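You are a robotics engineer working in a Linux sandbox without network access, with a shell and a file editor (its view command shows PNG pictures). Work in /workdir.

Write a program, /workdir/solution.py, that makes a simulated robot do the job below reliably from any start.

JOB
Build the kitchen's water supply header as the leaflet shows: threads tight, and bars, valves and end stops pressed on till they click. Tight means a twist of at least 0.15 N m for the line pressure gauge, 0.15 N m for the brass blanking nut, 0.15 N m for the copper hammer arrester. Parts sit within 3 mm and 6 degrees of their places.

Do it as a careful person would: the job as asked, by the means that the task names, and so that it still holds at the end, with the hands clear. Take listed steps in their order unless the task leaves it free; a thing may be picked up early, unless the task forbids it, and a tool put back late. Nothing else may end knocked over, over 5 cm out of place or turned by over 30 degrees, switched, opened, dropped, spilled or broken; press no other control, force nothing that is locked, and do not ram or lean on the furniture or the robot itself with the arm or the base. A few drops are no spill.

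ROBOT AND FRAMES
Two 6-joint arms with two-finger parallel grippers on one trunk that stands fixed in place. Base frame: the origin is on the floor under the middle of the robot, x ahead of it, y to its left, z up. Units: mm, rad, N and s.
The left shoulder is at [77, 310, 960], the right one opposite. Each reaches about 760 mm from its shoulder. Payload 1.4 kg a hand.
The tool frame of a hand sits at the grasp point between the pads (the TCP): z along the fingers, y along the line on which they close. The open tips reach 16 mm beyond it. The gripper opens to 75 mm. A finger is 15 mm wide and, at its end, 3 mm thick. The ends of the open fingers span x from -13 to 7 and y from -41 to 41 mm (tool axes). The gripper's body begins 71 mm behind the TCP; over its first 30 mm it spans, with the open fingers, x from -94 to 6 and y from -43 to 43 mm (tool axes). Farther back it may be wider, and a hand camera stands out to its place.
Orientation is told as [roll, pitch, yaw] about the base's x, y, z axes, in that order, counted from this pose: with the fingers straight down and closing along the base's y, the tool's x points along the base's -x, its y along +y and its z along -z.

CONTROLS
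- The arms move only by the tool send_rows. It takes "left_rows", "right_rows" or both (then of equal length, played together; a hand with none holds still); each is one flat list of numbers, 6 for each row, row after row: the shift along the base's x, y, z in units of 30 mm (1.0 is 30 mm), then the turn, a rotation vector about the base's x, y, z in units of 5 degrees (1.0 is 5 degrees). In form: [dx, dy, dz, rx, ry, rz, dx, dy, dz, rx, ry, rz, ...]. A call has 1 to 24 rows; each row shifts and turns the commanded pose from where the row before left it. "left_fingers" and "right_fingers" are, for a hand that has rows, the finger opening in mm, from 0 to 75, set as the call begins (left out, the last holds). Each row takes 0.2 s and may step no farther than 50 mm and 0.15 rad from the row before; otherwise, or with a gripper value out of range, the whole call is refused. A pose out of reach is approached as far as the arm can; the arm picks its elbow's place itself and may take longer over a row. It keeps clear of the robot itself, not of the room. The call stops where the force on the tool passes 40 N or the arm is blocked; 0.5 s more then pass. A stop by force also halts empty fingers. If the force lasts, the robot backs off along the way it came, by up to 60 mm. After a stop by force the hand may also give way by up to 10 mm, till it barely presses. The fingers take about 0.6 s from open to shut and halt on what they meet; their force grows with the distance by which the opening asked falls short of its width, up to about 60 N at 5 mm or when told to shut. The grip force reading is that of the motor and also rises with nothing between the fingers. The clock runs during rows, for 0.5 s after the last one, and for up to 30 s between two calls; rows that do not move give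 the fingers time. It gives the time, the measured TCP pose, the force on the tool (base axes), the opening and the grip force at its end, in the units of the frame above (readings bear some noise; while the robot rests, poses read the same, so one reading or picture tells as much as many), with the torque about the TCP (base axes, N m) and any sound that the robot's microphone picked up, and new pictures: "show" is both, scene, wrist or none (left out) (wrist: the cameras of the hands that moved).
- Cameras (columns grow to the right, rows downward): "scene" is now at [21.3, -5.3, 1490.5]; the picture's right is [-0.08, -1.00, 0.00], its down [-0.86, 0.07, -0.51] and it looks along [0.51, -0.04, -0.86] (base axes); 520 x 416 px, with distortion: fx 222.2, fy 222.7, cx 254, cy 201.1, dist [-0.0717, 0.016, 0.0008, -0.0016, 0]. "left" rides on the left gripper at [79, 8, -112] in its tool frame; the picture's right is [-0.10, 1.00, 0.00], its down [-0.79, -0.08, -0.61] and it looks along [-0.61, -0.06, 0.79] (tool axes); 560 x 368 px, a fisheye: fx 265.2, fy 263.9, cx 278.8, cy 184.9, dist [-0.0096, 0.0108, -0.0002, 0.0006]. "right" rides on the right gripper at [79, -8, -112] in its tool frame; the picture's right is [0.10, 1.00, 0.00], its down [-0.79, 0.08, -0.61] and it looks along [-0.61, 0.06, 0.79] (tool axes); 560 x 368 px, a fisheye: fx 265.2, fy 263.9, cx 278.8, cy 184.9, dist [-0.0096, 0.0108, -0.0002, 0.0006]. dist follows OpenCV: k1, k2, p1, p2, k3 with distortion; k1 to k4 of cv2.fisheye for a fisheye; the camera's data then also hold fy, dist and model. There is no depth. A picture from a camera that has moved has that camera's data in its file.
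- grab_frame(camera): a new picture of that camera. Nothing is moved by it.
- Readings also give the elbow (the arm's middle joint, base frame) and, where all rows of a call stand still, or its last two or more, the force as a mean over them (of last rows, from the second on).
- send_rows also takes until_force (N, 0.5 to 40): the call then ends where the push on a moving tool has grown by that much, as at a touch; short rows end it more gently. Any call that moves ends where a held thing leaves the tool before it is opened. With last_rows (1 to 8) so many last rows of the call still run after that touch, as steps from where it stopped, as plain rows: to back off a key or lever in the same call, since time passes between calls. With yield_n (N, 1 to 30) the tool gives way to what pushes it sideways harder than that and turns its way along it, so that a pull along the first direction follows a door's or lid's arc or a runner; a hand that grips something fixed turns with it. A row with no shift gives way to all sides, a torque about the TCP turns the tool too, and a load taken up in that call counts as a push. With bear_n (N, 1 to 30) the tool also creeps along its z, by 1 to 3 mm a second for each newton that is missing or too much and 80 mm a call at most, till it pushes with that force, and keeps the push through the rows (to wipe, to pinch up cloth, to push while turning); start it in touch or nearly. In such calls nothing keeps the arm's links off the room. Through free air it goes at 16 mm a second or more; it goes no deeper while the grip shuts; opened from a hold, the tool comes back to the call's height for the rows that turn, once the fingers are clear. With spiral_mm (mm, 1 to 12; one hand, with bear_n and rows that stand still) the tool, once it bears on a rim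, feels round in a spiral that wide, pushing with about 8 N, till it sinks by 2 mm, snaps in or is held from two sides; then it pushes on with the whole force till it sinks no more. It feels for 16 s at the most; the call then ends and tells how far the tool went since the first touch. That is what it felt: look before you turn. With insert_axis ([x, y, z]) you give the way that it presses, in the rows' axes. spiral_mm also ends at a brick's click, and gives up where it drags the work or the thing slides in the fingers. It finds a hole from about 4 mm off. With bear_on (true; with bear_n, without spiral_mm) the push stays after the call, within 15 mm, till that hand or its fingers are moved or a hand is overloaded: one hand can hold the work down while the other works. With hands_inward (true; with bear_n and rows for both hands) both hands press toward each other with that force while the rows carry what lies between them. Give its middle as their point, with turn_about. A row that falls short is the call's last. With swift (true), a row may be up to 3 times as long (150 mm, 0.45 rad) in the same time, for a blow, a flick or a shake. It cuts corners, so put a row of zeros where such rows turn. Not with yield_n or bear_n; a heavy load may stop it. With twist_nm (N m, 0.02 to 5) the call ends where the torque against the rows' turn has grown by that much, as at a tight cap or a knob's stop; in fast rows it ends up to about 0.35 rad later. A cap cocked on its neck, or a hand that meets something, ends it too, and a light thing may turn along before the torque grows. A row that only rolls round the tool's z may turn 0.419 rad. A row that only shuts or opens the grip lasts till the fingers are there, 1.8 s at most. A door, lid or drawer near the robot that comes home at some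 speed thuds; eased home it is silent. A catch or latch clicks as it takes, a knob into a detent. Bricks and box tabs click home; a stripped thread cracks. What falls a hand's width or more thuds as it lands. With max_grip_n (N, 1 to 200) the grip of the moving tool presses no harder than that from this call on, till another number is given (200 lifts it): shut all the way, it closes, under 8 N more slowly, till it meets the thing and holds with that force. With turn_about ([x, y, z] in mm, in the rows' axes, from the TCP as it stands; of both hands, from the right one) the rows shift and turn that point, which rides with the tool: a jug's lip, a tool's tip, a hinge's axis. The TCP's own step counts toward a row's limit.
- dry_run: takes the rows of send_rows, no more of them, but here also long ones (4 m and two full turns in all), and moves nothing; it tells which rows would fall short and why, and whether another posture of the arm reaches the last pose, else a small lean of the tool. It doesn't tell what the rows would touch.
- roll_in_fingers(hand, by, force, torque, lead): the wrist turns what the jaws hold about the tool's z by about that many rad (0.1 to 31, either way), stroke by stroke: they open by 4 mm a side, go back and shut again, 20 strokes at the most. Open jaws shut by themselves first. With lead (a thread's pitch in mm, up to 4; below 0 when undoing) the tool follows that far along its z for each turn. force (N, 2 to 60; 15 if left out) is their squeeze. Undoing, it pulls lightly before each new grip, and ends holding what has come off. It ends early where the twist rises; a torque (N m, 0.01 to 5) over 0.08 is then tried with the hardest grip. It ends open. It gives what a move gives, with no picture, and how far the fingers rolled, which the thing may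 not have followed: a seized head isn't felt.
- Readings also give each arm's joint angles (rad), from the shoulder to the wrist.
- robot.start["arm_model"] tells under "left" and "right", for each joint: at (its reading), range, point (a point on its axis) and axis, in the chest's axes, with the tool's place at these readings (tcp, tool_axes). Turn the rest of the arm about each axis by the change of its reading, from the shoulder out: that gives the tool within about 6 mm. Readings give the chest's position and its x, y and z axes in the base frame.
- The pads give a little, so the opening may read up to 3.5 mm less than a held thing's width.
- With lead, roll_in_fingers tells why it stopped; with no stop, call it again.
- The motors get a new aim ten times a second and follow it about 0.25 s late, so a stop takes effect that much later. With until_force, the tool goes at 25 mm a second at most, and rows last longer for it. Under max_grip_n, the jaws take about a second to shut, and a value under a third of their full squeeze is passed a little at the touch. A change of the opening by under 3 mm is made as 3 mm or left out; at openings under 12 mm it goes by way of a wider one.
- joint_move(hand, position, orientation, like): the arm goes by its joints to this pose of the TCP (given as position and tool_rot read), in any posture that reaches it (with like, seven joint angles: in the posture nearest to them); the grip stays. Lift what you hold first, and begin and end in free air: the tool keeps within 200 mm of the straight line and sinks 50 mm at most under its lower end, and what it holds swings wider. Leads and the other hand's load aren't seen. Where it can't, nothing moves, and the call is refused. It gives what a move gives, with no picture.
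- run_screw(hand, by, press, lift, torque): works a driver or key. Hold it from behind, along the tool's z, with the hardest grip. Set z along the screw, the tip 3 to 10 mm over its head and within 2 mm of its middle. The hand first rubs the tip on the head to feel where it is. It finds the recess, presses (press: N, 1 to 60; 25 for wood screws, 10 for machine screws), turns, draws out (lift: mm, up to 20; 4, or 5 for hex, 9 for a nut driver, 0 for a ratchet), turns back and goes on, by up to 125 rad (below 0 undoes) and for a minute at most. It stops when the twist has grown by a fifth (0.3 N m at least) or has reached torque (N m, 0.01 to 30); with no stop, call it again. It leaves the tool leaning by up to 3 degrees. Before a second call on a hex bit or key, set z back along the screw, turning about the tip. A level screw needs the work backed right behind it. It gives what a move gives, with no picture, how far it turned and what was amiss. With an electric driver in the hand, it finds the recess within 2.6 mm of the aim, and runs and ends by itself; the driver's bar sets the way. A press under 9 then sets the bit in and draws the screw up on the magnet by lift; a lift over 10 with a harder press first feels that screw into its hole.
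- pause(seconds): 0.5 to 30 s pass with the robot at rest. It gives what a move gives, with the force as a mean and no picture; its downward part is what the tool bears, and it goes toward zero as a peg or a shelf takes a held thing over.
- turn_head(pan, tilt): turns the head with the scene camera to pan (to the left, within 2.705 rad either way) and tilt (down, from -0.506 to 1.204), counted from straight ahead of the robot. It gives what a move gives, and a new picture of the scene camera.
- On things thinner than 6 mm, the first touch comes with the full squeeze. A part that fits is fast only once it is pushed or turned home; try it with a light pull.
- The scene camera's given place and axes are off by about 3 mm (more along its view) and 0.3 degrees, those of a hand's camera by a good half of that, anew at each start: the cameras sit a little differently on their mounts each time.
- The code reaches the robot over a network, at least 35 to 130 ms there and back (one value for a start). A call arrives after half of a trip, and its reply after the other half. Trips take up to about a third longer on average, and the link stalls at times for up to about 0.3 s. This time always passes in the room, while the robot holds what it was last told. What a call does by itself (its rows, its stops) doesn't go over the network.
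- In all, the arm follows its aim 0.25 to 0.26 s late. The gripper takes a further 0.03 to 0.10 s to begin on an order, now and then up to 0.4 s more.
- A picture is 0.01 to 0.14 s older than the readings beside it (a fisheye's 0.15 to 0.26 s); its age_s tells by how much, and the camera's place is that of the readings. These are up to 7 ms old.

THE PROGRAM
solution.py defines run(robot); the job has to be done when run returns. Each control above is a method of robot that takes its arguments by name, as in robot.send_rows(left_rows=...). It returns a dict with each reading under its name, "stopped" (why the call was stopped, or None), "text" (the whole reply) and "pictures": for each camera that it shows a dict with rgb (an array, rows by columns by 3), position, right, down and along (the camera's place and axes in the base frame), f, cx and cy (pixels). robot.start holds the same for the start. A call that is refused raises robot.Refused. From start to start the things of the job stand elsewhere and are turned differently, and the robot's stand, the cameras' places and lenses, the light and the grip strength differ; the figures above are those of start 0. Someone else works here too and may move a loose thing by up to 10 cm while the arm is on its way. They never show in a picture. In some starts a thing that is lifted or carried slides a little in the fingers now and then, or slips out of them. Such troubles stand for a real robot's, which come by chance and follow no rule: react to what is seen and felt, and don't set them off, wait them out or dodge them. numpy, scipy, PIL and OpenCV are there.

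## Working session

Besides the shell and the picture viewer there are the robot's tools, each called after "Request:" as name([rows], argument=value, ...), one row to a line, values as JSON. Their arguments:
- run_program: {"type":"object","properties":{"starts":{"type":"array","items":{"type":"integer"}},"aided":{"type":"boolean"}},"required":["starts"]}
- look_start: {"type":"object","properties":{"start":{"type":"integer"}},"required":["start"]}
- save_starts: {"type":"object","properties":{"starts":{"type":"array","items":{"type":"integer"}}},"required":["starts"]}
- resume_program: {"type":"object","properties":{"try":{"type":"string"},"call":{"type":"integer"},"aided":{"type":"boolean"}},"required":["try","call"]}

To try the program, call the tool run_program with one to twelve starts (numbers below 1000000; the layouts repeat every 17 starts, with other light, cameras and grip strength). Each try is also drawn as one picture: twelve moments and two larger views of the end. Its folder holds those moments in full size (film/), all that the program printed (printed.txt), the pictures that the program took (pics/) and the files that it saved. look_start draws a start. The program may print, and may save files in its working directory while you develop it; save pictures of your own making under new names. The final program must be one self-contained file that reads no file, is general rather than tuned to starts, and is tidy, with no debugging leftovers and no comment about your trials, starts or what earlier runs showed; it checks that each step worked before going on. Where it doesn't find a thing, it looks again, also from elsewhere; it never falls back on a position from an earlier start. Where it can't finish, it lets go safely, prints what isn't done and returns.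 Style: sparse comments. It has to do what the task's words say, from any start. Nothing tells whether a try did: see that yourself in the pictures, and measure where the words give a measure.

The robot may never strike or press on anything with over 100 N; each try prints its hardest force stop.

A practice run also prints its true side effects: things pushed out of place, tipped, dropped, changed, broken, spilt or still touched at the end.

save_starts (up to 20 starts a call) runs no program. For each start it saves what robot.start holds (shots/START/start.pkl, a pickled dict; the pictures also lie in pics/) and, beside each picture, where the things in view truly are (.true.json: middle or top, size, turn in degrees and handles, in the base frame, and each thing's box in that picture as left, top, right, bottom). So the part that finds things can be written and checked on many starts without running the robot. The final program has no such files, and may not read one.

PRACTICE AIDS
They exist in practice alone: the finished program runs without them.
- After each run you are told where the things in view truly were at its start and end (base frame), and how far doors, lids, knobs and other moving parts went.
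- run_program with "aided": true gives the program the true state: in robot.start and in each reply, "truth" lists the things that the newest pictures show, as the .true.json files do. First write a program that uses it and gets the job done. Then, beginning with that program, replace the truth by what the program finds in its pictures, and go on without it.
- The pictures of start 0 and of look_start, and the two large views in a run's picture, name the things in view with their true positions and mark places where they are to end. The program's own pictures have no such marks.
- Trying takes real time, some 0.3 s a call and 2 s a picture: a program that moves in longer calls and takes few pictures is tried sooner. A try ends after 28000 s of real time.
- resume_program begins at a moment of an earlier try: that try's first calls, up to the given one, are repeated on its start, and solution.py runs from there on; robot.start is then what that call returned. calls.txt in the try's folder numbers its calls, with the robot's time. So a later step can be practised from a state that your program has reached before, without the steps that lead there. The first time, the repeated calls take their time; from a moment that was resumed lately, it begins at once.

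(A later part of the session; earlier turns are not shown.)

```bash
cd /workdir; cat src/c_world.py
```

```text
# ---------------------------------------------------------------- seeing

def spd_inverse(M):
    scale = 1 / np.sqrt(np.diag(M))
    scale = scale[:, None] * scale[None]
    return np.linalg.inv(M * scale) * scale


def spread(mm, degrees):
    return np.diag(np.r_[np.broadcast_to(mm, 3), np.broadcast_to(degrees, 3) * DEG] ** 2)


def sample(image, uv):
    flat = uv.reshape(-1, uv.shape[-2], 2).astype(np.float32)
    out = cv2.remap(image, flat, None, cv2.INTER_LINEAR, borderMode=cv2.BORDER_REPLICATE)
    return out.reshape(uv.shape[:-1] + (-1,))


class Angles:
    """Six uncertain joint angles."""

    def __init__(self, value=np.zeros(6)):
        self.value = value

    def move(self, step):
        self.value = self.value + step


class Frame:
    """An uncertain pose."""

    def __init__(self, T):
        self.value = T

    def move(self, step):
        self.value = nudged(self.value, step)


class Stance:
    """An arm at rest: its readings, and how the true joints differ from them."""

    def __init__(self, arm, q, gap, slack):
        self.arm, self.q, self.gap, self.slack = arm, q, gap, slack
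        self.known = None

    def carry(self, frame):
        """Pose of a frame that rides on the tool, and its slopes against each unknown."""
        q = self.q + self.arm.offsets.value + self.slack.value
        if self.known is None or (self.known[0] != q).any():
            self.known = (q, *self.arm.chain.forward(q))
        _, tool, J, _ = self.known
        base = self.arm.base.value
        tool = base @ shifted(tool, -self.arm.chain.points[0])
        T = tool @ frame.value
        J = lever(T[:3, 3] - tool[:3, 3]) @ both(base[:3, :3]) @ J
        return T, [(self.arm.offsets, J), (self.slack, J), (frame, both(tool[:3, :3])),
                   (self.arm.base, lever(T[:3, 3] - base[:3, 3]))]

    def tool(self):
        return self.carry(Frame(np.eye(4)))[0]


class Thing:
    def __init__(self, kind, colour, shape, frame=None, holder=None):
        self.kind, self.colour, self.shape, self.frame, self.holder = kind, colour, shape, frame, holder
        self.name = f"{colour} {kind}".strip()

    @property
    def T(self):
        return self.holder.stance.carry(self.frame)[0] if self.holder else self.frame.value

    @property
    def p(self):
        return self.T[:3, 3]


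class Shot:
    def __init__(self, picture, mount, arm, stances):
        self.lens, self.mount, self.arm, self.stances = Lens(picture), mount, arm, stances
        self.rgb = np.ascontiguousarray(np.asarray(picture["rgb"], np.uint8)[..., :3])
        self.blurs = {}

    def camera(self):
        if self.arm:
            return self.stances[self.arm].carry(self.mount)
        return self.mount.value, [(self.mount, np.eye(6))]

    def relative(self, frame, holder):
        """Pose of a frame as the camera sees it, and its slopes against each unknown."""
        C, camera_slopes = self.camera()
        T, slopes = self.stances[holder].carry(frame) if holder else (frame.value, [(frame, np.eye(6))])
        turn = both(C[:3, :3].T)
        back = -turn @ lever(T[:3, 3] - C[:3, 3])
        return inverse(C) @ T, [(u, turn @ J) for u, J in slopes] + [(u, back @ J) for u, J in camera_slopes]

    def tints(self, uv, blur):
        if blur not in self.blurs:
            smooth = cv2.GaussianBlur(colour_features(self.rgb), (0, 0), blur)
            self.blurs[blur] = np.clip(smooth * 48 + 128.5, 0, 255).astype(np.uint8)
        return (sample(self.blurs[blur], uv).astype(np.float32) - 128) / 48

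    def shows(self, uv, margin=4):
        size = np.array(self.rgb.shape[1::-1])
        inside = ((uv > margin) & (uv < size - 1 - margin)).all(-1)
        return inside & (norm(uv - size / 2, axis=-1) < 0.51 * size[0]) if self.lens.fisheye else inside


class Outline:
    """The edges of a thing that a shot should show, with the paints on their two sides."""

    def __init__(self, shot, thing, scenery, reach=1.5):
        self.shot, self.thing = shot, thing
        self.T, self.slopes = shot.relative(thing.frame, thing.holder)
        points, along = thing.shape.outline(inverse(self.T)[:3, 3])
        X = apply(self.T, points)
        uv = shot.lens.project(X)
        keep = shot.shows(uv) & (X[:, 2] > 5)
        X, uv, along = X[keep], uv[keep], along[keep] @ self.T[:3, :3].T
        optics = shot.lens.slopes(X)
        along = np.einsum("nij,nj->ni", optics, along)
        normal = unit(along) @ np.array([[0, 1], [-1, 0]])
        rays = np.vstack([unit(X), shot.lens.rays(np.vstack([uv - reach * normal, uv + reach * normal]))])
        own, paint = self.cast(thing.shape, self.T, rays)
        depth, clear = own.copy(), np.ones(len(rays), bool)
        far = np.tile(norm(X, axis=1), 3)
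        toward = unit(apply(self.T, thing.shape.middle))
        cone = np.arccos(np.clip(rays @ toward, -1, 1)).max(initial=0)
        for other, shape, T in scenery:
            middle = apply(T, shape.middle)
            if other is thing or (norm(middle) > shape.reach and
                                  angle_between(middle, toward) > cone + np.arcsin(shape.reach / norm(middle))):
                continue
            t, colour = self.cast(shape, T, rays)
            paint, depth = np.where(t < depth, colour, paint), np.minimum(t, depth)
            clear &= t > far - 2.5
        paint = np.where(paint < 0, PAINT["bench"], paint).reshape(3, -1)
        mine = (np.isfinite(own) & (own <= depth)).reshape(3, -1)
        free = (own > far - 1.2).reshape(3, -1)[0] & (mine[1] | mine[2])
        telling = (paint[1] != paint[2]) | METAL[paint[1]]
        keep = free & telling & clear.reshape(3, -1).all(0) & (norm(along, axis=1) * far[:len(X)] > 0.15 * shot.lens.f[0])
        cells = np.c_[np.floor(uv / 2), np.floor(wrap(np.arctan2(*normal.T), np.pi) / 0.8)]
        first = np.flatnonzero(keep)[np.unique(cells[keep], axis=0, return_index=True)[1]]
        self.X, self.uv, self.normal, self.paints = X[first], uv[first], normal[first], paint[1:, first]
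        self.outward = (mine[1] * 1.0 - mine[2])[first]
        self.contrast = TINTS[self.paints[1]] - TINTS[self.paints[0]]
        self.shiny = METAL[self.paints].any(0)
        self.optics = np.concatenate([optics[first], cross((self.X - self.T[:3, 3])[:, None], optics[first])], 2)
        self.J = np.einsum("ni,nij->nj", self.normal, self.optics)

    @staticmethod
    def cast(shape, T, rays):
        return shape.cast(inverse(T)[:3, 3], rays @ T[:3, :3])

    def agreement(self, step):
        """How well colour steps across the edges match the expected ones, from 0 to 1."""
        want, size = norm(self.contrast, axis=1) + 1e-6, norm(step, axis=-1) + 1e-6
        along = (step * self.contrast).sum(-1) / want
        match = np.clip(2.5 * along / (want + 0.15), 0, 1) * np.clip(2 * along / size - 0.6, 0, 1)
        return np.maximum(match, np.where(self.shiny, 0.45, 0.08) * np.clip(size / 0.3, 0, 1))

    def scores(self, twists, width):
        pick = self.uv + np.einsum("nij,kj->kni", self.optics, twists)
        after, before = (self.shot.tints(pick + k * width * self.normal, 0.45 * width) for k in (1, -1))
        return self.agreement(after - before)

    def find_edges(self, span):
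        offsets = np.arange(-span - 2, span + 2.01, 0.5)
        line = self.uv + offsets[:, None, None] * self.normal
        aside = self.normal[:, ::-1] * [1, -1]
        rgb = sum(sample(self.shot.rgb, line + k * aside).astype(np.float32) for k in (-1, 0, 1)) / 3
        rgb = cv2.GaussianBlur(rgb, (1, 5), sigmaX=0, sigmaY=1.0)
        sharp, tint = norm(rgb[2:] - rgb[:-2], axis=2), colour_features(rgb)
        before, here, after = sharp[2:-4], sharp[3:-3], sharp[4:-2]
        weight = self.agreement(tint[7:-1] - tint[1:-7]) * (here > before) * (here >= after) * np.clip(here / 6, 0, 1)
        weight *= np.sqrt(here / (cv2.dilate(here, np.ones((9, 1), np.uint8)) + 1e-6))
        place = offsets[4:-4, None] + 0.25 * (before - after) / np.minimum(before - 2 * here + after, -1e-6)
        best = np.argsort(-weight, axis=0)[:3]
        self.found, self.weight = np.take_along_axis(place, best, 0), np.take_along_axis(weight, best, 0)

    def pull(self, twist, doubt):
        """Normal equations for the thing's pose, from the edges found near the outline after this twist."""
        variance = 0.3 ** 2 + doubt
        off = self.found - self.J @ twist
        likely = self.weight * np.exp(-0.5 * off ** 2 / (variance + 0.35 ** 2))
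        share = likely / (likely.sum(0) + 0.12)
        self.held = share.sum(0)
        off = (share * off).sum(0) / (self.held + 1e-9)
        w = self.held / variance
        # Blur widens a whole outline and shading shifts it; such errors don't average out along it.
        A = np.c_[self.J, 0.35 * self.outward, 0.12 * self.normal, off]
        M = A.T @ (A * w[:, None])
        M = M - M[:, 6:9] @ np.linalg.solve(M[6:9, 6:9] + np.eye(3), M[6:9])
        return M[:6, :6], M[:6, 9]


class Sighting:
    def __init__(self, outline, twist):
        self.shot, self.thing = outline.shot, outline.thing
        self.frame, self.holder = self.thing.frame, self.thing.holder
        self.T = nudged(outline.T, twist)
        self.H, self.g = outline.pull(twist, 0)
        self.count, self.held = len(outline.uv), outline.held.sum()


def quality(sightings):
    return sum(s.held for s in sightings) / (sum(s.count for s in sightings) + 4)


class World:
    """A joint estimate of the arms' errors, the cameras' mounts and the poses of all things."""

    def __init__(self):
        self.unknowns, self.things, self.sightings = [], [], []
        self.info, self.away, self.covariance = np.zeros((0, 0)), np.zeros(0), None
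        self.random = np.random.default_rng(0)

    def rows(self, unknowns):
        return np.concatenate([6 * self.unknowns.index(u) + np.arange(6) for u in unknowns])

    def add(self, unknown, noise, links=()):
        """Takes in an unknown that is a sum of linked ones and of this noise."""
        self.unknowns.append(unknown)
        self.info, self.away = np.pad(self.info, (0, 6)), np.pad(self.away, (0, 6))
        rows = self.rows([unknown] + [u for u, _ in links])
        A = np.hstack([np.eye(6)] + [-M for _, M in links])
        np.add.at(self.info, np.ix_(rows, rows), A.T @ spd_inverse(noise) @ A)
        self.away[-6:] = -A @ self.away[rows]
        self.covariance = None
        return unknown

    def normal_equations(self):
        H, g = self.info.copy(), -self.info @ self.away
        for s in self.sightings:
            T, slopes = s.shot.relative(s.frame, s.holder)
            rows, G = self.rows([u for u, _ in slopes]), np.hstack([J for _, J in slopes])
            np.add.at(H, np.ix_(rows, rows), G.T @ s.H @ G)
            np.add.at(g, rows, G.T @ (s.g - s.H @ difference(T, s.T)))
        return H, g

    def relax(self, rounds=2):
        for _ in range(rounds):
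            H, g = self.normal_equations()
            self.covariance = spd_inverse(H)
            step = self.covariance @ g
            self.away = self.away + step
            for unknown, part in zip(self.unknowns, step.reshape(-1, 6)):
                unknown.move(part)

    def doubt(self, unknowns):
        if self.covariance is None:
            self.covariance = spd_inverse(self.normal_equations()[0])
        rows = self.rows(unknowns)
        return self.covariance[np.ix_(rows, rows)]

    def settle(self, needed):
        """Folds the sightings into the estimate and forgets the unknowns that are no longer needed."""
        needed = [u for u in self.unknowns if u in needed]
        self.covariance = self.doubt(needed)
        self.unknowns, self.sightings = needed, []
        self.info, self.away = spd_inverse(self.covariance), np.zeros(6 * len(needed))

    def scenery(self, shot, also=()):
        to_camera = inverse(shot.camera()[0])
        items = [(t, t.shape, shot.relative(t.frame, t.holder)[0]) for t in dict.fromkeys([*self.things, *also])]
        return items + [(None, stance.arm.cover(stance.gap), to_camera @ stance.tool()) for stance in shot.stances.values()]

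    def outlines(self, shots, things, reach=1.5, least=5):
        found = []
        for shot in shots:
            scenery = self.scenery(shot, things)
            for thing, shape, T in scenery:
                middle = apply(T, shape.middle)
                if thing in things and (norm(middle) < 2 * shape.reach or middle[2] > 0 and shot.shows(
                        shot.lens.project(middle), -shot.lens.f[0] * shape.reach / norm(middle))):
                    outline = Outline(shot, thing, scenery, reach)
                    if len(outline.uv) >= least:
                        found.append(outline)
        return found

    @staticmethod
    def gains(outline, unknowns):
        G = np.zeros((6, len(unknowns), 6))
        for u, J in outline.slopes:
            G[:, unknowns.index(u)] += J
        return G.reshape(6, -1)

    def match(self, shots, things, widths=(), rounds=2):
        """Fits the things' outlines to the shots, after a search at these blurs. Leaves the estimate as it was."""
        unknowns = list(dict.fromkeys(u for s in shots for t in things for u, _ in s.relative(t.frame, t.holder)[1]))
        values = [u.value for u in unknowns]
        covariance = self.doubt(unknowns)
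        info, moved, sightings = spd_inverse(covariance), np.zeros(len(covariance)), []

        def advance(step):
            moved[:] += step
            for u, part in zip(unknowns, step.reshape(-1, 6)):
                u.move(part)

        for width in widths:
            outlines = self.outlines(shots, things, min(width, 2.0))
            if outlines:
                step, covariance = self.search(outlines, unknowns, covariance, info, moved, width)
                advance(step)
        for turn in range(rounds):
            outlines = self.outlines(shots, things)
            gains = [self.gains(o, unknowns) for o in outlines]
            doubts = [np.minimum(np.einsum("ni,ij,nj->n", o.J, G @ covariance @ G.T, o.J), 9 / 9 ** turn)
                      for o, G in zip(outlines, gains)]
            for o, doubt in zip(outlines, doubts):
                o.find_edges(np.clip(np.ceil(2.5 * np.sqrt(doubt.max())), 3, 7))
            step = np.zeros(len(moved))
            for cooling in (1, 1, 0.4, 0.15, 0.05, 0, 0)[3 * (turn > 0):]:
                H, g = info.copy(), -info @ (moved + step)
                for o, G, doubt in zip(outlines, gains, doubts):
                    own_H, own_g = o.pull(G @ step, cooling * doubt)
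                    H, g = H + G.T @ own_H @ G, g + G.T @ own_g
                step += spd_inverse(H) @ g
            sightings = [Sighting(o, G @ step) for o, G in zip(outlines, gains)]
            advance(step)
        for u, value in zip(unknowns, values):
            u.value = value
        return sightings

    def search(self, outlines, unknowns, covariance, info, moved, width):
        """Tries many poses within the doubt, and narrows it around the best."""
        gains = [self.gains(o, unknowns) for o in outlines]
        root = np.linalg.cholesky(covariance)
        seen = sum(root.T @ G.T @ o.J.T @ o.J @ G @ root for o, G in zip(outlines, gains))
        count = sum(len(o.uv) for o in outlines)
        sizes, ways = np.linalg.eigh(seen / count)
        sizes, ways = np.sqrt(np.maximum(sizes, 1e-9)) / width, root @ ways
        wide = sizes > 0.25
        best, scale = np.zeros(wide.sum()), np.ones(wide.sum())
        for tries in (int(np.clip(60 * np.prod(1 + 2 * sizes[wide]), 100, 4000)), 200) if wide.any() else ():
            z = best + self.random.normal(size=(tries, len(best))) * scale * (np.arange(tries) > 0)[:, None]
            steps = z @ ways[:, wide].T
            score = sum(o.scores(steps @ G.T, width).sum(1) for o, G in zip(outlines, gains)) / count
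            score -= 0.004 * np.einsum("ki,ki->k", (moved + steps) @ info, moved + steps)
            best, scale = z[score.argmax()], np.minimum(1, 0.5 / sizes[wide])
        narrow = ways * np.minimum(1, 0.7 / sizes)
        return ways[:, wide] @ best, narrow @ narrow.T

    def accept(self, sightings):
        self.sightings += sightings
        self.relax()
```

```bash
cd /workdir; cat src/d_arm.py src/e_plan.py
```

```text
# ---------------------------------------------------------------- moving

class Trouble(Exception):
    pass


class Stopped(Trouble):
    """The robot ended a move early."""


def blend(A, B, count):
    step = difference(B, A)
    return [nudged(A, step * (i + 1) / count) for i in range(count)]


def subdivide(poses, mm, degrees):
    path = []
    for A, B in zip(poses, poses[1:]):
        step = difference(B, A)
        path += blend(A, B, int(max(norm(step[:3]) / mm, norm(step[3:]) / DEG / degrees)) + 1)
    return path


def hand_points(gap, sign):
    """Points on the skin of a hand; those of the fingers come first."""
    points = []
    for z, back in ((16, -4), (10, -9), (3, -15), (-5, -23), (-15, -33), (-27, -45), (-40, -64), (-52, -84), (-68, -90)):
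        for x, y in itertools.product(np.linspace(7, back, 3 if z > -20 else 4), (0, 3 + 0.25 * (16 - z))):
            points += [[x, gap / 2 + y, z], [x, -gap / 2 - y, z]]
    points += itertools.product((6, -27, -60, -94), (-45, -22, 0, 22, 45), (-71, -101))
    points += itertools.product((-5, -85), (-30, 0, 30), (-140, -180))
    points += [[x, 8 * sign, -128] for x in (15, 30, 45, 60)]
    points += [[84, 8 * sign, -118] + 18 * unit(way) for way in itertools.product((-1, 0, 1), repeat=3) if any(way)]
    return np.array(points, float)


FINGER_POINTS = 124
UNDERSIDE = np.vstack([RING * 36 - EZ * 31, RING[::3] * 19 - EZ * 40, -EZ * 42])
WEIGHTS = dict(bar=3.3, nut=0.5, gauge=0.8, arrester=1.0, valve=0.4, pipe=0.1, stop=0.3)


class Relief:
    """How high things stand over each spot of the bench; the leaflet's stands rise behind the board."""

    CELL, CORNER, SIZE = 2.0, np.array([200.0, -780.0]), (360, 780)
    ROOMS = (0, 2, 4, 6, 10, 16, 24)

    def __init__(self, solids, board):
        x, y = np.indices(self.SIZE) * self.CELL + (self.CORNER - board[:2])[:, None, None]
        heights = (board[2] - 18 + 4 * np.maximum(x - np.where(abs(y) < 455, 112, 210), 0)).astype(np.float32)
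        for corners in sorted(solids, key=lambda c: c[:, 2].max()):
            cells = np.round((corners[:, :2] - self.CORNER)[:, ::-1] / self.CELL).astype(np.int32)
            cv2.fillConvexPoly(heights, cv2.convexHull(cells), float(corners[:, 2].max()))
        discs = [cv2.getStructuringElement(cv2.MORPH_ELLIPSE, (room + 1, room + 1)) for room in self.ROOMS]
        self.layers = np.stack([cv2.dilate(heights, disc) for disc in discs], -1)

    def over(self, points):
        cells = np.clip(np.round((points[..., :2] - self.CORNER) / self.CELL), 0, np.array(self.SIZE) - 1).astype(int)
        return self.layers[cells[..., 0], cells[..., 1]]

    def clearance(self, points):
        """The room around each set of points; it only grows on the way up."""
        return np.minimum(points[..., 2:].astype(np.float32) - self.over(points), np.float32(self.ROOMS)).max(-1).min(-1)


class Arm:
    PLAY = np.array([0.11, 0, 0, 0, 0.05, 0]) * DEG
    SAG = np.array([0, 0.045, 0.07, 0.15, 0.15, 0]) * DEG
    STIFFNESS, STRAIN = np.array([80, 80, 80, 10, 10, 10]), 17 * DEG
    FRICTION = np.array([0.13, 0.08, 0.14, 0.21, 0.21, 0.16]) * DEG
    SLACK = np.diag((np.array([0.06, 0.04, 0.04, 0.08, 0.06, 0.1]) * DEG) ** 2)

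    def __init__(self, rig, side):
        start, world = rig.robot.start, rig.world
        self.rig, self.side, self.sign = rig, side, 1 if side == "left" else -1
        self.chain, self.home = Chain(start, side), tool_pose((280, self.sign * 465, 965), 0, 5 * DEG)
        self.given_mount = inverse(self.chain.start_tool) @ camera_pose(start["pictures"][side])
        self.offsets = world.add(Angles(), np.diag((np.array([1, 1, 1, 3, 2, 3]) * DEG) ** 2))
        self.base = world.add(Frame(pose(self.chain.points[0])), spread([6, 5, 3], [0.4, 0.7, 0.3]))
        self.mount = world.add(Frame(self.given_mount), spread(2, 0.2))
        self.q, self.read, self.aim = self.chain.start_q, self.chain.start_tool, self.chain.start_tool
        self.gap, self.play, self.travel = start[side + "_finger_gap"], np.zeros(6), 0.0
        self.force, self.torque, self.unsure = np.zeros(3), np.zeros(3), 0.5
        self.last = Stance(self, self.bent(self.q), self.gap, world.add(Angles(), self.SLACK))
        self.covers, self.load, self.shut, self.lead, self.wrench = {}, None, False, np.zeros(6), np.zeros(6)

    def cover(self, gap):
        return self.covers.get(round(gap)) or self.covers.setdefault(round(gap), hand_shape(round(gap)))

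    def bent(self, q):
        strain = self.chain.solve(self.aim) - q
        strain -= np.clip(strain, -0.4 * DEG, 0.4 * DEG)
        return q + self.play + self.SAG * (self.chain.gravity(q) - self.STIFFNESS * strain)

    def pass_through(self, q):
        self.play = np.clip(self.play - (q - self.q), -self.PLAY, self.PLAY)
        self.travel += abs(q - self.q).max()
        self.q = q

    def note(self, read):
        self.read = read
        self.pass_through(self.chain.solve(read))

    @property
    def stance(self):
        if self.travel > 0.002 or abs(self.gap - self.last.gap) > 1:
            kept = 0.9 * np.exp(-self.travel / 0.3)
            slack = self.rig.world.add(Angles(kept * self.last.slack.value), (1 - kept ** 2) * self.SLACK,
                                       [(self.last.slack, kept * np.eye(6))])
            self.last, self.travel = Stance(self, self.bent(self.q), self.gap, slack), 0.0
        elif self.travel:
            self.last, self.travel = Stance(self, self.bent(self.q), self.gap, self.last.slack), 0.0
        return self.last

    @property
    def T(self):
        return self.stance.tool()

    def true_joints(self, T):
        return self.chain.solve(pose(self.chain.points[0]) @ inverse(self.base.value) @ T)

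    def true_pose(self, q):
        return self.base.value @ pose(-self.chain.points[0]) @ self.chain.forward(q)[0]

    def ease(self, T):
        """How far, in degrees, the joints stay from their limits and the elbow from being straight."""
        q = self.true_joints(T)
        q[..., 2] = np.minimum(q[..., 2], self.chain.solve(T)[..., 2])
        low = np.maximum(self.chain.low + np.maximum(self.offsets.value, 0), [-9, -9, 0.53, -9, -9, -9])
        high = self.chain.high + np.minimum(self.offsets.value, 0)
        return (np.minimum(q - low, high - q) * [1, 1, 0.7, 1, 1, 1]).min(-1) / DEG

    def torques(self, J, T, wrench):
        """What the motors add to carry the load and to put out a force and twist at the pads."""
        W = lever(T[:3, :3] @ PINCH).T @ (wrench * [1, 1, 1, 1000, 1000, 1000])
        if self.load:
            middle = apply(self.load.frame.value, self.load.shape.middle)
            W = W + lever(T[:3, :3] @ middle)[2] * WEIGHTS[self.load.kind]
        return np.clip(J.T @ W / 1000, -self.STRAIN * self.STIFFNESS, self.STRAIN * self.STIFFNESS)

    def orders(self, path, wrenches):
        """For each true pose: the readings there, the orders that hold it, and the width of friction's band."""
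        slack = 0.9 * self.stance.slack.value
        start = previous = self.true_joints(self.T)
        play, rows = self.play, []
        for T, wrench in zip(path, wrenches):
            if self.ease(T) < -4:
                raise Trouble(f"the {self.side} arm can't reach {np.round(T[:3, 3])}")
            q = self.true_joints(T)
            gravity, motor = self.chain.gravity(q), self.torques(self.chain.forward(q)[1], T, wrench)
            play = np.clip(play - (q - previous), -self.PLAY, self.PLAY)
            read = q - self.offsets.value - self.SAG * (gravity - motor) - play - slack * np.exp(-abs(q - start).max() / 0.3)
            rows.append((read, read + motor / self.STIFFNESS, self.FRICTION + 0.04 * abs(gravity - motor) * DEG * [0, 1, 0.5, 1, 0, 0]))
            previous = q
        return np.swapaxes(rows, 0, 1)

    def send(self, joints, rest=0, fingers=None, **options):
        """Plays these orders for the joints, one a row."""
        aims = [self.aim]
        for q in joints:
            aims += subdivide([aims[-1], self.chain.forward(q)[0]], 49, 8.5)
        steps = [difference(B, A) for A, B in zip(aims, aims[1:])] + [np.zeros(6)] * rest
        if fingers is not None:
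            self.shut = fingers == 0
            options[self.side + "_fingers"] = float(np.clip(fingers, 0, 75))
        for first in range(0, len(steps), 24):
            rows = np.array(steps[first:first + 24]) / np.r_[[30] * 3, [5 * DEG] * 3]
            reply = self.rig.call("send_rows", **{self.side + "_rows": rows.ravel().tolist()}, **options)
            self.aim = aims[min(first + 24, len(aims) - 1)]
            if reply["stopped"]:
                self.aim, self.unsure, self.wrench = self.read, 5.0, np.zeros(6)
                raise Stopped(reply["stopped"])

    def play_path(self, path, wrenches=None, free=False, **options):
        """Takes the tool through these true poses, one a row. In free air, the miss corrects later orders."""
        wrenches = np.zeros((len(path), 6)) if wrenches is None else wrenches
        reads, holds, bands = self.orders(path, wrenches)
        lead, joints = self.lead, []
        for read, before, hold, band in zip(reads, [self.q, *reads], holds, bands):
            lead = np.clip(lead + (read - before) / (0.1 * DEG), -1, 1)
            joints.append(hold + lead * band)
        self.unsure = min(self.unsure + 0.05 + abs(reads[-1] - self.q).max(), max(self.unsure, 0.7))
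        for q in reads[:-1]:
            self.pass_through(q)
        self.lead, self.wrench = lead, wrenches[-1]
        self.send(joints, **options)
        if free:
            self.unsure /= 1 + self.unsure
            self.aim = self.chain.forward(self.chain.solve(self.aim) - self.unsure * (reads[-1] - self.q))[0]

    def follow(self, poses, mm=40, degrees=7, **options):
        self.play_path(subdivide([self.T, *poses], mm, degrees), **options)

    def skin(self, gap=None):
        points = hand_points(self.gap if gap is None else gap, self.sign)
        return np.vstack([points, apply(self.load.frame.value, self.load.shape.skin)]) if self.load else points

    def room(self, T, relief, skin):
        """The room around the hand's skin, the wrist's motors and the forearm, at each of these poses."""
        joints = apply(self.base.value, self.chain.forward(self.true_joints(T))[2] - self.chain.points[0])
        centres = joints[..., 4, :], joints[..., 3, :], 0.7 * joints[..., 3, :] + 0.3 * joints[..., 2, :]
        return relief.clearance(np.concatenate([carried(T, skin)] + [c[..., None, :] + UNDERSIDE for c in centres], -2))

    def way_out(self, T, relief, skin, least=0):
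        """Poses from this one to where all is clear around the tool: straight up, and back where the reach ends."""
        slants = np.outer((0, 0.4, -0.4, 1, -1, 2, -2, 5, -5), unit(cross(EZ, T[:3, 1])))
        path, room, ease = [T], self.room(T, relief, skin), self.ease(T)
        while len(path) < 16:
            high = self.load or apply(path[-1], skin)[:, 2].min() > BENCH_HEIGHT + 60
            if high and room >= 16 and len(path) > least:
                break
            poses = np.array([shifted(path[-1], 9 * way) for way in unit(EZ + slants)])
            rooms, eases = self.room(poses, relief, skin), self.ease(poses)
            able = np.flatnonzero((eases >= min(ease, 0)) & (rooms >= min(room, 6) - 0.5))
            if not len(able):
                break
            path, room, ease = path + [poses[able[0]]], rooms[able[0]], eases[able[0]]
        return path

    def swing(self, A, B, relief, skin):
        """A path by the joints that passes over everything; a load is carried low, lest it fall far."""
        a, b = self.true_joints(A), self.true_joints(B)
        middle = np.r_[(a[0] + b[0]) / 2, self.true_joints(self.home)[1:5], (a[5] + b[5]) / 2]
        lifts = np.arange(-15 if self.load else 0, 28)
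        at_ends = self.room(np.array([A, B]), relief, skin).min() - 2

        def lifted(q, lift):
            q = q + lift[..., None] * np.array([0, -1.2, 0, 1.2, 0, 0]) * DEG
            q[..., 3] = np.clip(q[..., 3], min(a[3], b[3], -78 * DEG), max(a[3], b[3], 78 * DEG))
            return self.true_pose(q)

        for needed, corners in itertools.product((15, 5), ([a, b], [a, middle, b])):
            line = np.vstack([np.linspace(p, r, int(norm((r - p) * [70, 60, 50, 30, 25, 25])) + 2) for p, r in zip(corners, corners[1:])])
            blocked = self.room(lifted(line[:, None], lifts), relief, skin) < min(needed, at_ends)
            if not blocked[:, -1].any():
                floor = np.where(blocked, lifts + 1, lifts[0]).max(1)
                floor[[0, -1]], steps = 0, np.arange(len(line))
                lift = (floor - 0.8 * np.maximum(abs(steps[:, None] - steps) - 1, 0)).max(1)
                return subdivide([A, *lifted(line, lift), B], 9, 3)
        raise Trouble(f"the {self.side} arm finds no free way")

    def go(self, goal, relief, fingers=None):
        """Rises clear, swings over, and comes down on the goal."""
        skin = self.skin(self.gap if fingers is None else fingers)
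        up, down = self.way_out(self.T, relief, self.skin()), self.way_out(goal, relief, skin)
        if len(up) > 1:
            self.play_path(up[1:])
        mm, degrees = (22, 6) if self.load else (40, 7.5)
        way, path = self.swing(up[-1], down[-1], relief, skin), up[-1:]
        for T, following in zip(way, way[1:]):
            step = difference(following, path[-1])
            if norm(step[:3]) > mm or norm(step[3:]) > degrees * DEG:
                path.append(T)
        self.play_path(path[1:] + down[-1:] + down[::-1], free=True, fingers=fingers, rest=1)

    def creep(self, T, mm=0.8, tries=4, point=np.zeros(3)):
        """Works against the joints' friction till a point on the tool is where this pose puts it."""
        for attempt in range(tries + 1):
            miss = (apply(T, point) - apply(self.T, point)) * [1, 1, 0.4]
            if norm(miss) < mm * (1 + 0.15 * attempt) and norm(difference(T, self.T)[3:]) < 1.2 * DEG:
                return True
            if attempt < tries:
                self.lead = np.zeros(6)
                self.play_path([T], free=True)
        return False

    def push(self, T, wrench, rows=4, **options):
        wrenches = np.linspace(self.wrench, np.r_[wrench, 0, 0, 0][:6], rows + 1)[1:]
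        self.play_path([T] * rows, wrenches, **options)

    def set_fingers(self, gap, **options):
        self.send([], 1, gap, **options)


class Rig:
    def __init__(self, robot):
        self.robot, self.world, self.clicked = robot, World(), set()
        self.arms = self.left, self.right = Arm(self, "left"), Arm(self, "right")

    def call(self, name, **arguments):
        try:
            reply = getattr(self.robot, name)(**arguments)
        except self.robot.Refused as refusal:
            raise Trouble(f"{name} was refused: {refusal}")
        if any(line.startswith("heard") and ("snap" in line or "click" in line) for line in reply["text"].splitlines()):
            self.clicked |= {arm.load for arm in self.arms}
        for arm in self.arms:
            if arm.side + "_position" in reply:
                turn = Rotation.from_euler("xyz", reply[arm.side + "_tool_rot"]).as_matrix()
                arm.note(pose(reply[arm.side + "_position"], turn @ FINGERS_DOWN))
                arm.gap = reply[arm.side + "_finger_gap"]
                arm.force, arm.torque = (np.array(reply[arm.side + k]) for k in ("_wrist_force", "_ft_torque"))
        return reply

    def shoot(self, arm):
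        picture = self.call("grab_frame", camera=arm.side)["pictures"][arm.side]
        arm.note(camera_pose(picture) @ inverse(arm.given_mount))
        return Shot(picture, arm.mount, arm, {a: a.stance for a in self.arms})

    def overview(self, pan=0.0, tilt=0.95):
        picture = self.call("turn_head", pan=pan, tilt=tilt)["pictures"]["scene"]
        mount = self.world.add(Frame(camera_pose(picture)), spread(3, 0.3))
        return Shot(picture, mount, None, {a: a.stance for a in self.arms})

    def settle(self, shots=()):
        needed = [t.frame for t in self.world.things]
        for arm in self.arms:
            needed += [arm.offsets, arm.base, arm.mount, arm.last.slack]
        for shot in shots:
            needed += [shot.mount] + [stance.slack for stance in shot.stances.values()]
        self.world.settle(needed)

    def relief(self, without=()):
        things = [t for t in self.world.things if not t.holder and t not in without]
        return Relief([apply(t.T, part) for t in things for part in t.shape.parts], self.world.things[0].p)

    def attach(self, thing, mate, T, noise):
        """Takes a thing to lie at this pose, as surely as its mate's pose is known."""
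        thing.frame = self.world.add(Frame(T), noise, [(mate.frame, lever(T[:3, 3] - mate.p))])

    def rehome(self, thing, holder, noise):
        """Lets a thing ride on a hand from now on, or stay where it is."""
        T, slopes = thing.holder.stance.carry(thing.frame) if thing.holder else (thing.T, [(thing.frame, np.eye(6))])
        frame = Frame(T)
        if holder:
            frame.value = inverse(holder.T) @ T
            back = both(holder.T[:3, :3].T)
            slopes += [(u, -J) for u, J in holder.stance.carry(frame)[1] if u is not frame]
            slopes, noise = [(u, back @ J) for u, J in slopes], back @ noise @ back.T
        if thing.holder:
            thing.holder.load = None
        thing.frame, thing.holder = self.world.add(frame, noise, slopes), holder
        if holder:
            holder.load = thing
# ---------------------------------------------------------------- choosing grasps

PINCH, SHALLOW_PINCH = np.array([-1, 0, 8.0]), np.array([1, 0, 11.5])
YAWS = np.arange(36) * 10 * DEG
SPINS = np.array([upright(0, yaw) for yaw in YAWS])
TURNED = (np.arange(36)[:, None] + np.arange(36)) % 36
WIDTHS = dict(bar=15.4, nut=27, gauge=49.2, arrester=24.6, valve=26, pipe=15.4, stop=24.6)
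HEIGHTS = dict(nut=(14, 17, 20), gauge=(39, 43), arrester=(45, 60, 75), valve=(40, 46, 52), pipe=(52, 60, 68), stop=(16, 20))
LYING_HEIGHTS = dict(nut=(11.5, 14, 17), gauge=(39, 43), arrester=(45, 60), valve=(2, 15, 29, 40, 46, 56), pipe=(20, 37, 52, 60), stop=(13, 16, 20))
THREADED = ("nut", "gauge", "arrester")


def stands(T):
    return T[2, 2] > 0.95


def end_over_end(thing, T):
    return T @ pose(EZ * 2 * thing.shape.middle[2], rot(EX * np.pi))


def span(thing, grasp):
    """How wide a thing is between the pads: across it, or from end to end."""
    return 2 * thing.shape.middle[2] if abs(grasp[2, 1]) > 0.8 else WIDTHS[thing.kind]


def pinch_points(thing, standing):
    """Where the pads may take a thing, and what speaks against each place."""
    if thing.kind == "bar":
        return [((PORTS[i], 0, 41), 0) for i in (1, 2) if FITTINGS[thing.colour][i] == "valve"]
    if standing:
        return [((0, 0, z), 0.25 * i * i) for i, z in enumerate(HEIGHTS[thing.kind])]
    return [((0, 0, z), float(not 5 < z < 2 * thing.shape.middle[2] - 5)) for z in LYING_HEIGHTS[thing.kind]]


def over_stroke(costs, steps):
    """The worst cost on a clockwise stroke of so many yaw steps."""
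    return costs[..., (np.arange(36)[:, None] - np.arange(steps + 1)) % 36].max(-1)


def best(costs):
    return np.unravel_index(costs.argmin(), costs.shape)


class Grasps:
    """The ways to hold a thing, each at all yaws around it, with a cost for each."""

    def __init__(self, thing, standing):
        tilts = np.arange(0, 76, 5) if standing else np.arange(-180, 180, 7.5)
        pinches = [(PINCH, 0)] + [(SHALLOW_PINCH, 1)] * (not standing or thing.kind in ("nut", "stop"))
        ways = [(pose(point) @ SPINS @ tool_pose(0, 0, tilt * DEG) @ pose(-pinch), cost + more)
                for point, cost in pinch_points(thing, standing) for pinch, more in pinches for tilt in tilts]
        if not standing and thing.kind in ("valve", "stop", "nut"):
            ways += [(pose(EZ * thing.shape.middle[2]) @ SPINS @ pose(-EY * pinch[2] * way, rot(EX * way * np.pi / 2) @ FINGERS_DOWN), 1 + more)
                     for way in (1, -1) for pinch, more in pinches]
        self.poses = np.array([poses for poses, _ in ways])
        self.widths = np.array([span(thing, G) for G in self.poses[:, 0]])
        hands = {width: [hand_shape(width + spare) for spare in (5, 16)] for width in set(self.widths)}
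        room = np.array([np.min([hand.distance((thing.shape.skin - G[:, None, :3, 3]) @ G[:, :3, :3]) for hand in hands[width]], (0, 2))
                         for G, width in zip(self.poses, self.widths)])
        self.base = np.where(room > 0.3, np.array([cost for _, cost in ways])[:, None], np.inf)

    def around(self, arm, T, relief):
        """What speaks against each grasp of a thing at this pose, from the reach and the room there."""
        tools = T @ self.poses
        tilt, lean = np.arccos(np.clip(-tools[..., 2, 2], -1, 1)), abs(tools[..., 2, 1])
        ease, room, able = np.zeros(tilt.shape), np.zeros(tilt.shape), (tilt < 76 * DEG) & (lean < 0.45)
        ease[able] = np.minimum(arm.ease(tools[able]), arm.ease(pose(EZ * 35) @ tools[able]) + 2)
        for width in set(self.widths):
            able = (ease > 1) & (self.widths == width)[:, None]
            room[able] = arm.room(tools[able], relief, hand_points(width + 7, arm.sign))
        with np.errstate(divide="ignore"):
            return (5 / np.maximum(ease - 1, 0)) ** 2 + (4 / np.maximum(room, 0)) ** 2 + 0.2 * tilt ** 2 + 8 * lean ** 2


class Leg:
    """One trip of a thing in one hand; it ends at the thing's place or at a rest on the way."""

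    def __init__(self, cost, start, arm, grasp, end, final):
        self.cost, self.start, self.arm, self.grasp, self.end, self.final = cost, start, arm, grasp, end, final


def rests(thing, board, relief, any_way):
    """Free places on the bench where a thing can be left for a new grasp, each with a cost for every spin about its axis."""
    def free(poses, footprint):
        points = np.array([apply(T, footprint) for T in poses])
        x, y, _ = np.moveaxis(points - board.p, -1, 0)
        clear = (relief.over(points)[..., -1] < board.p[2] - 16) & (x > -228) & (abs(y) < 530)
        return list(itertools.compress(poses, clear.all(1)))

    def thinned(poses, count):
        return poses[::len(poses) // count + 1]

    if thing.kind == "bar":
        poses = [upright(board.p + [x, y, -18], yaw) for x in (-205, -170, -135, -70) for y in range(-510, 511, 60) for yaw in YAWS[::3]]
        return [(T, np.where(YAWS > 0, np.inf, 0)) for T in thinned(free(poses, thing.shape.skin), 60)]
    poses = [upright(board.p + [x, y, -18]) for x in (-150, -190) for y in range(-160, 161, 40)]
    spots = free(poses, RING * WIDTHS[thing.kind] * 0.7)
    if not any_way:
        return [(T, np.zeros(36)) for T in spots]
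    found = [(T, np.zeros(36)) for T in thinned(spots, 6)]
    if thing.kind in ("valve", "stop", "nut", "gauge") and thing.T[2, 2] < -0.7:
        found += [(end_over_end(thing, T), np.zeros(36)) for T in thinned(spots, 4)]
    on_side = pose(EZ * WIDTHS[thing.kind] / 2, rot(EY * np.pi / 2)) @ pose(-EZ * thing.shape.middle[2])
    for spot, yaw in itertools.product(thinned(free(poses, RING * thing.shape.reach), 3), YAWS[::3]):
        T = spot @ upright(0, yaw) @ on_side
        rolls = (abs((T @ SPINS)[:, 2, 0] + 0.1) > 0.2) & (thing.kind == "valve")
        found.append((T, np.where(rolls, np.inf, 1 + np.sin(yaw) ** 2)))
    return found


def first_leg(arms, thing, starts, grasps, goal, board, relief, toll):
    """The first trip on the cheapest way from one of the starts to the goal, by rests that each cost a toll."""
    def costs(T):
        return np.array([grasps.around(arm, T, relief) for arm in arms], np.float32)

    taking, stations = np.array([grasps.base + costs(T) for T in starts]), []
    spins = np.where((YAWS > 0) & (thing.kind in ("bar", "valve")), np.inf, 0)
    # Only from the front does the hand's camera tell well how a valve's lever is turned.
    blind = (thing.kind == "valve") & (unit((grasps.poses @ arms[0].given_mount)[..., :2, 3])[..., 0] < 0.55)
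    ends = [(goal, over_stroke(costs(goal), 3 * (thing.kind in THREADED)) + 30 * blind, spins)]
    for count in range(5):
        onward = np.min([(table[..., TURNED[:, left < np.inf]] + left[left < np.inf]).min(-1, initial=np.inf)
                         for _, table, left in ends], 0)
        if count == 4 or (taking + onward).min() < 1 + toll * (count + 1):
            break
        stations = stations or [(T, costs(T), extra) for T, extra in rests(thing, board, relief, not stands(thing.T))]
        leaving = (grasps.base + onward).astype(np.float32)
        useful = np.isfinite(leaving).any(-1)
        ends[1:] = [(T, table, toll + extra + (table[useful][:, TURNED] + leaving[useful][:, None]).min((0, 2), initial=np.inf))
                    for T, table, extra in stations]
    start, a, n, i = best(taking + onward)
    end, spin = best(np.array([table[a, n, TURNED[i]] + left for _, table, left in ends]))
    return Leg((taking + onward).min(), starts[start], arms[a], grasps.poses[n, i], ends[end][0] @ SPINS[spin], end == 0)
```

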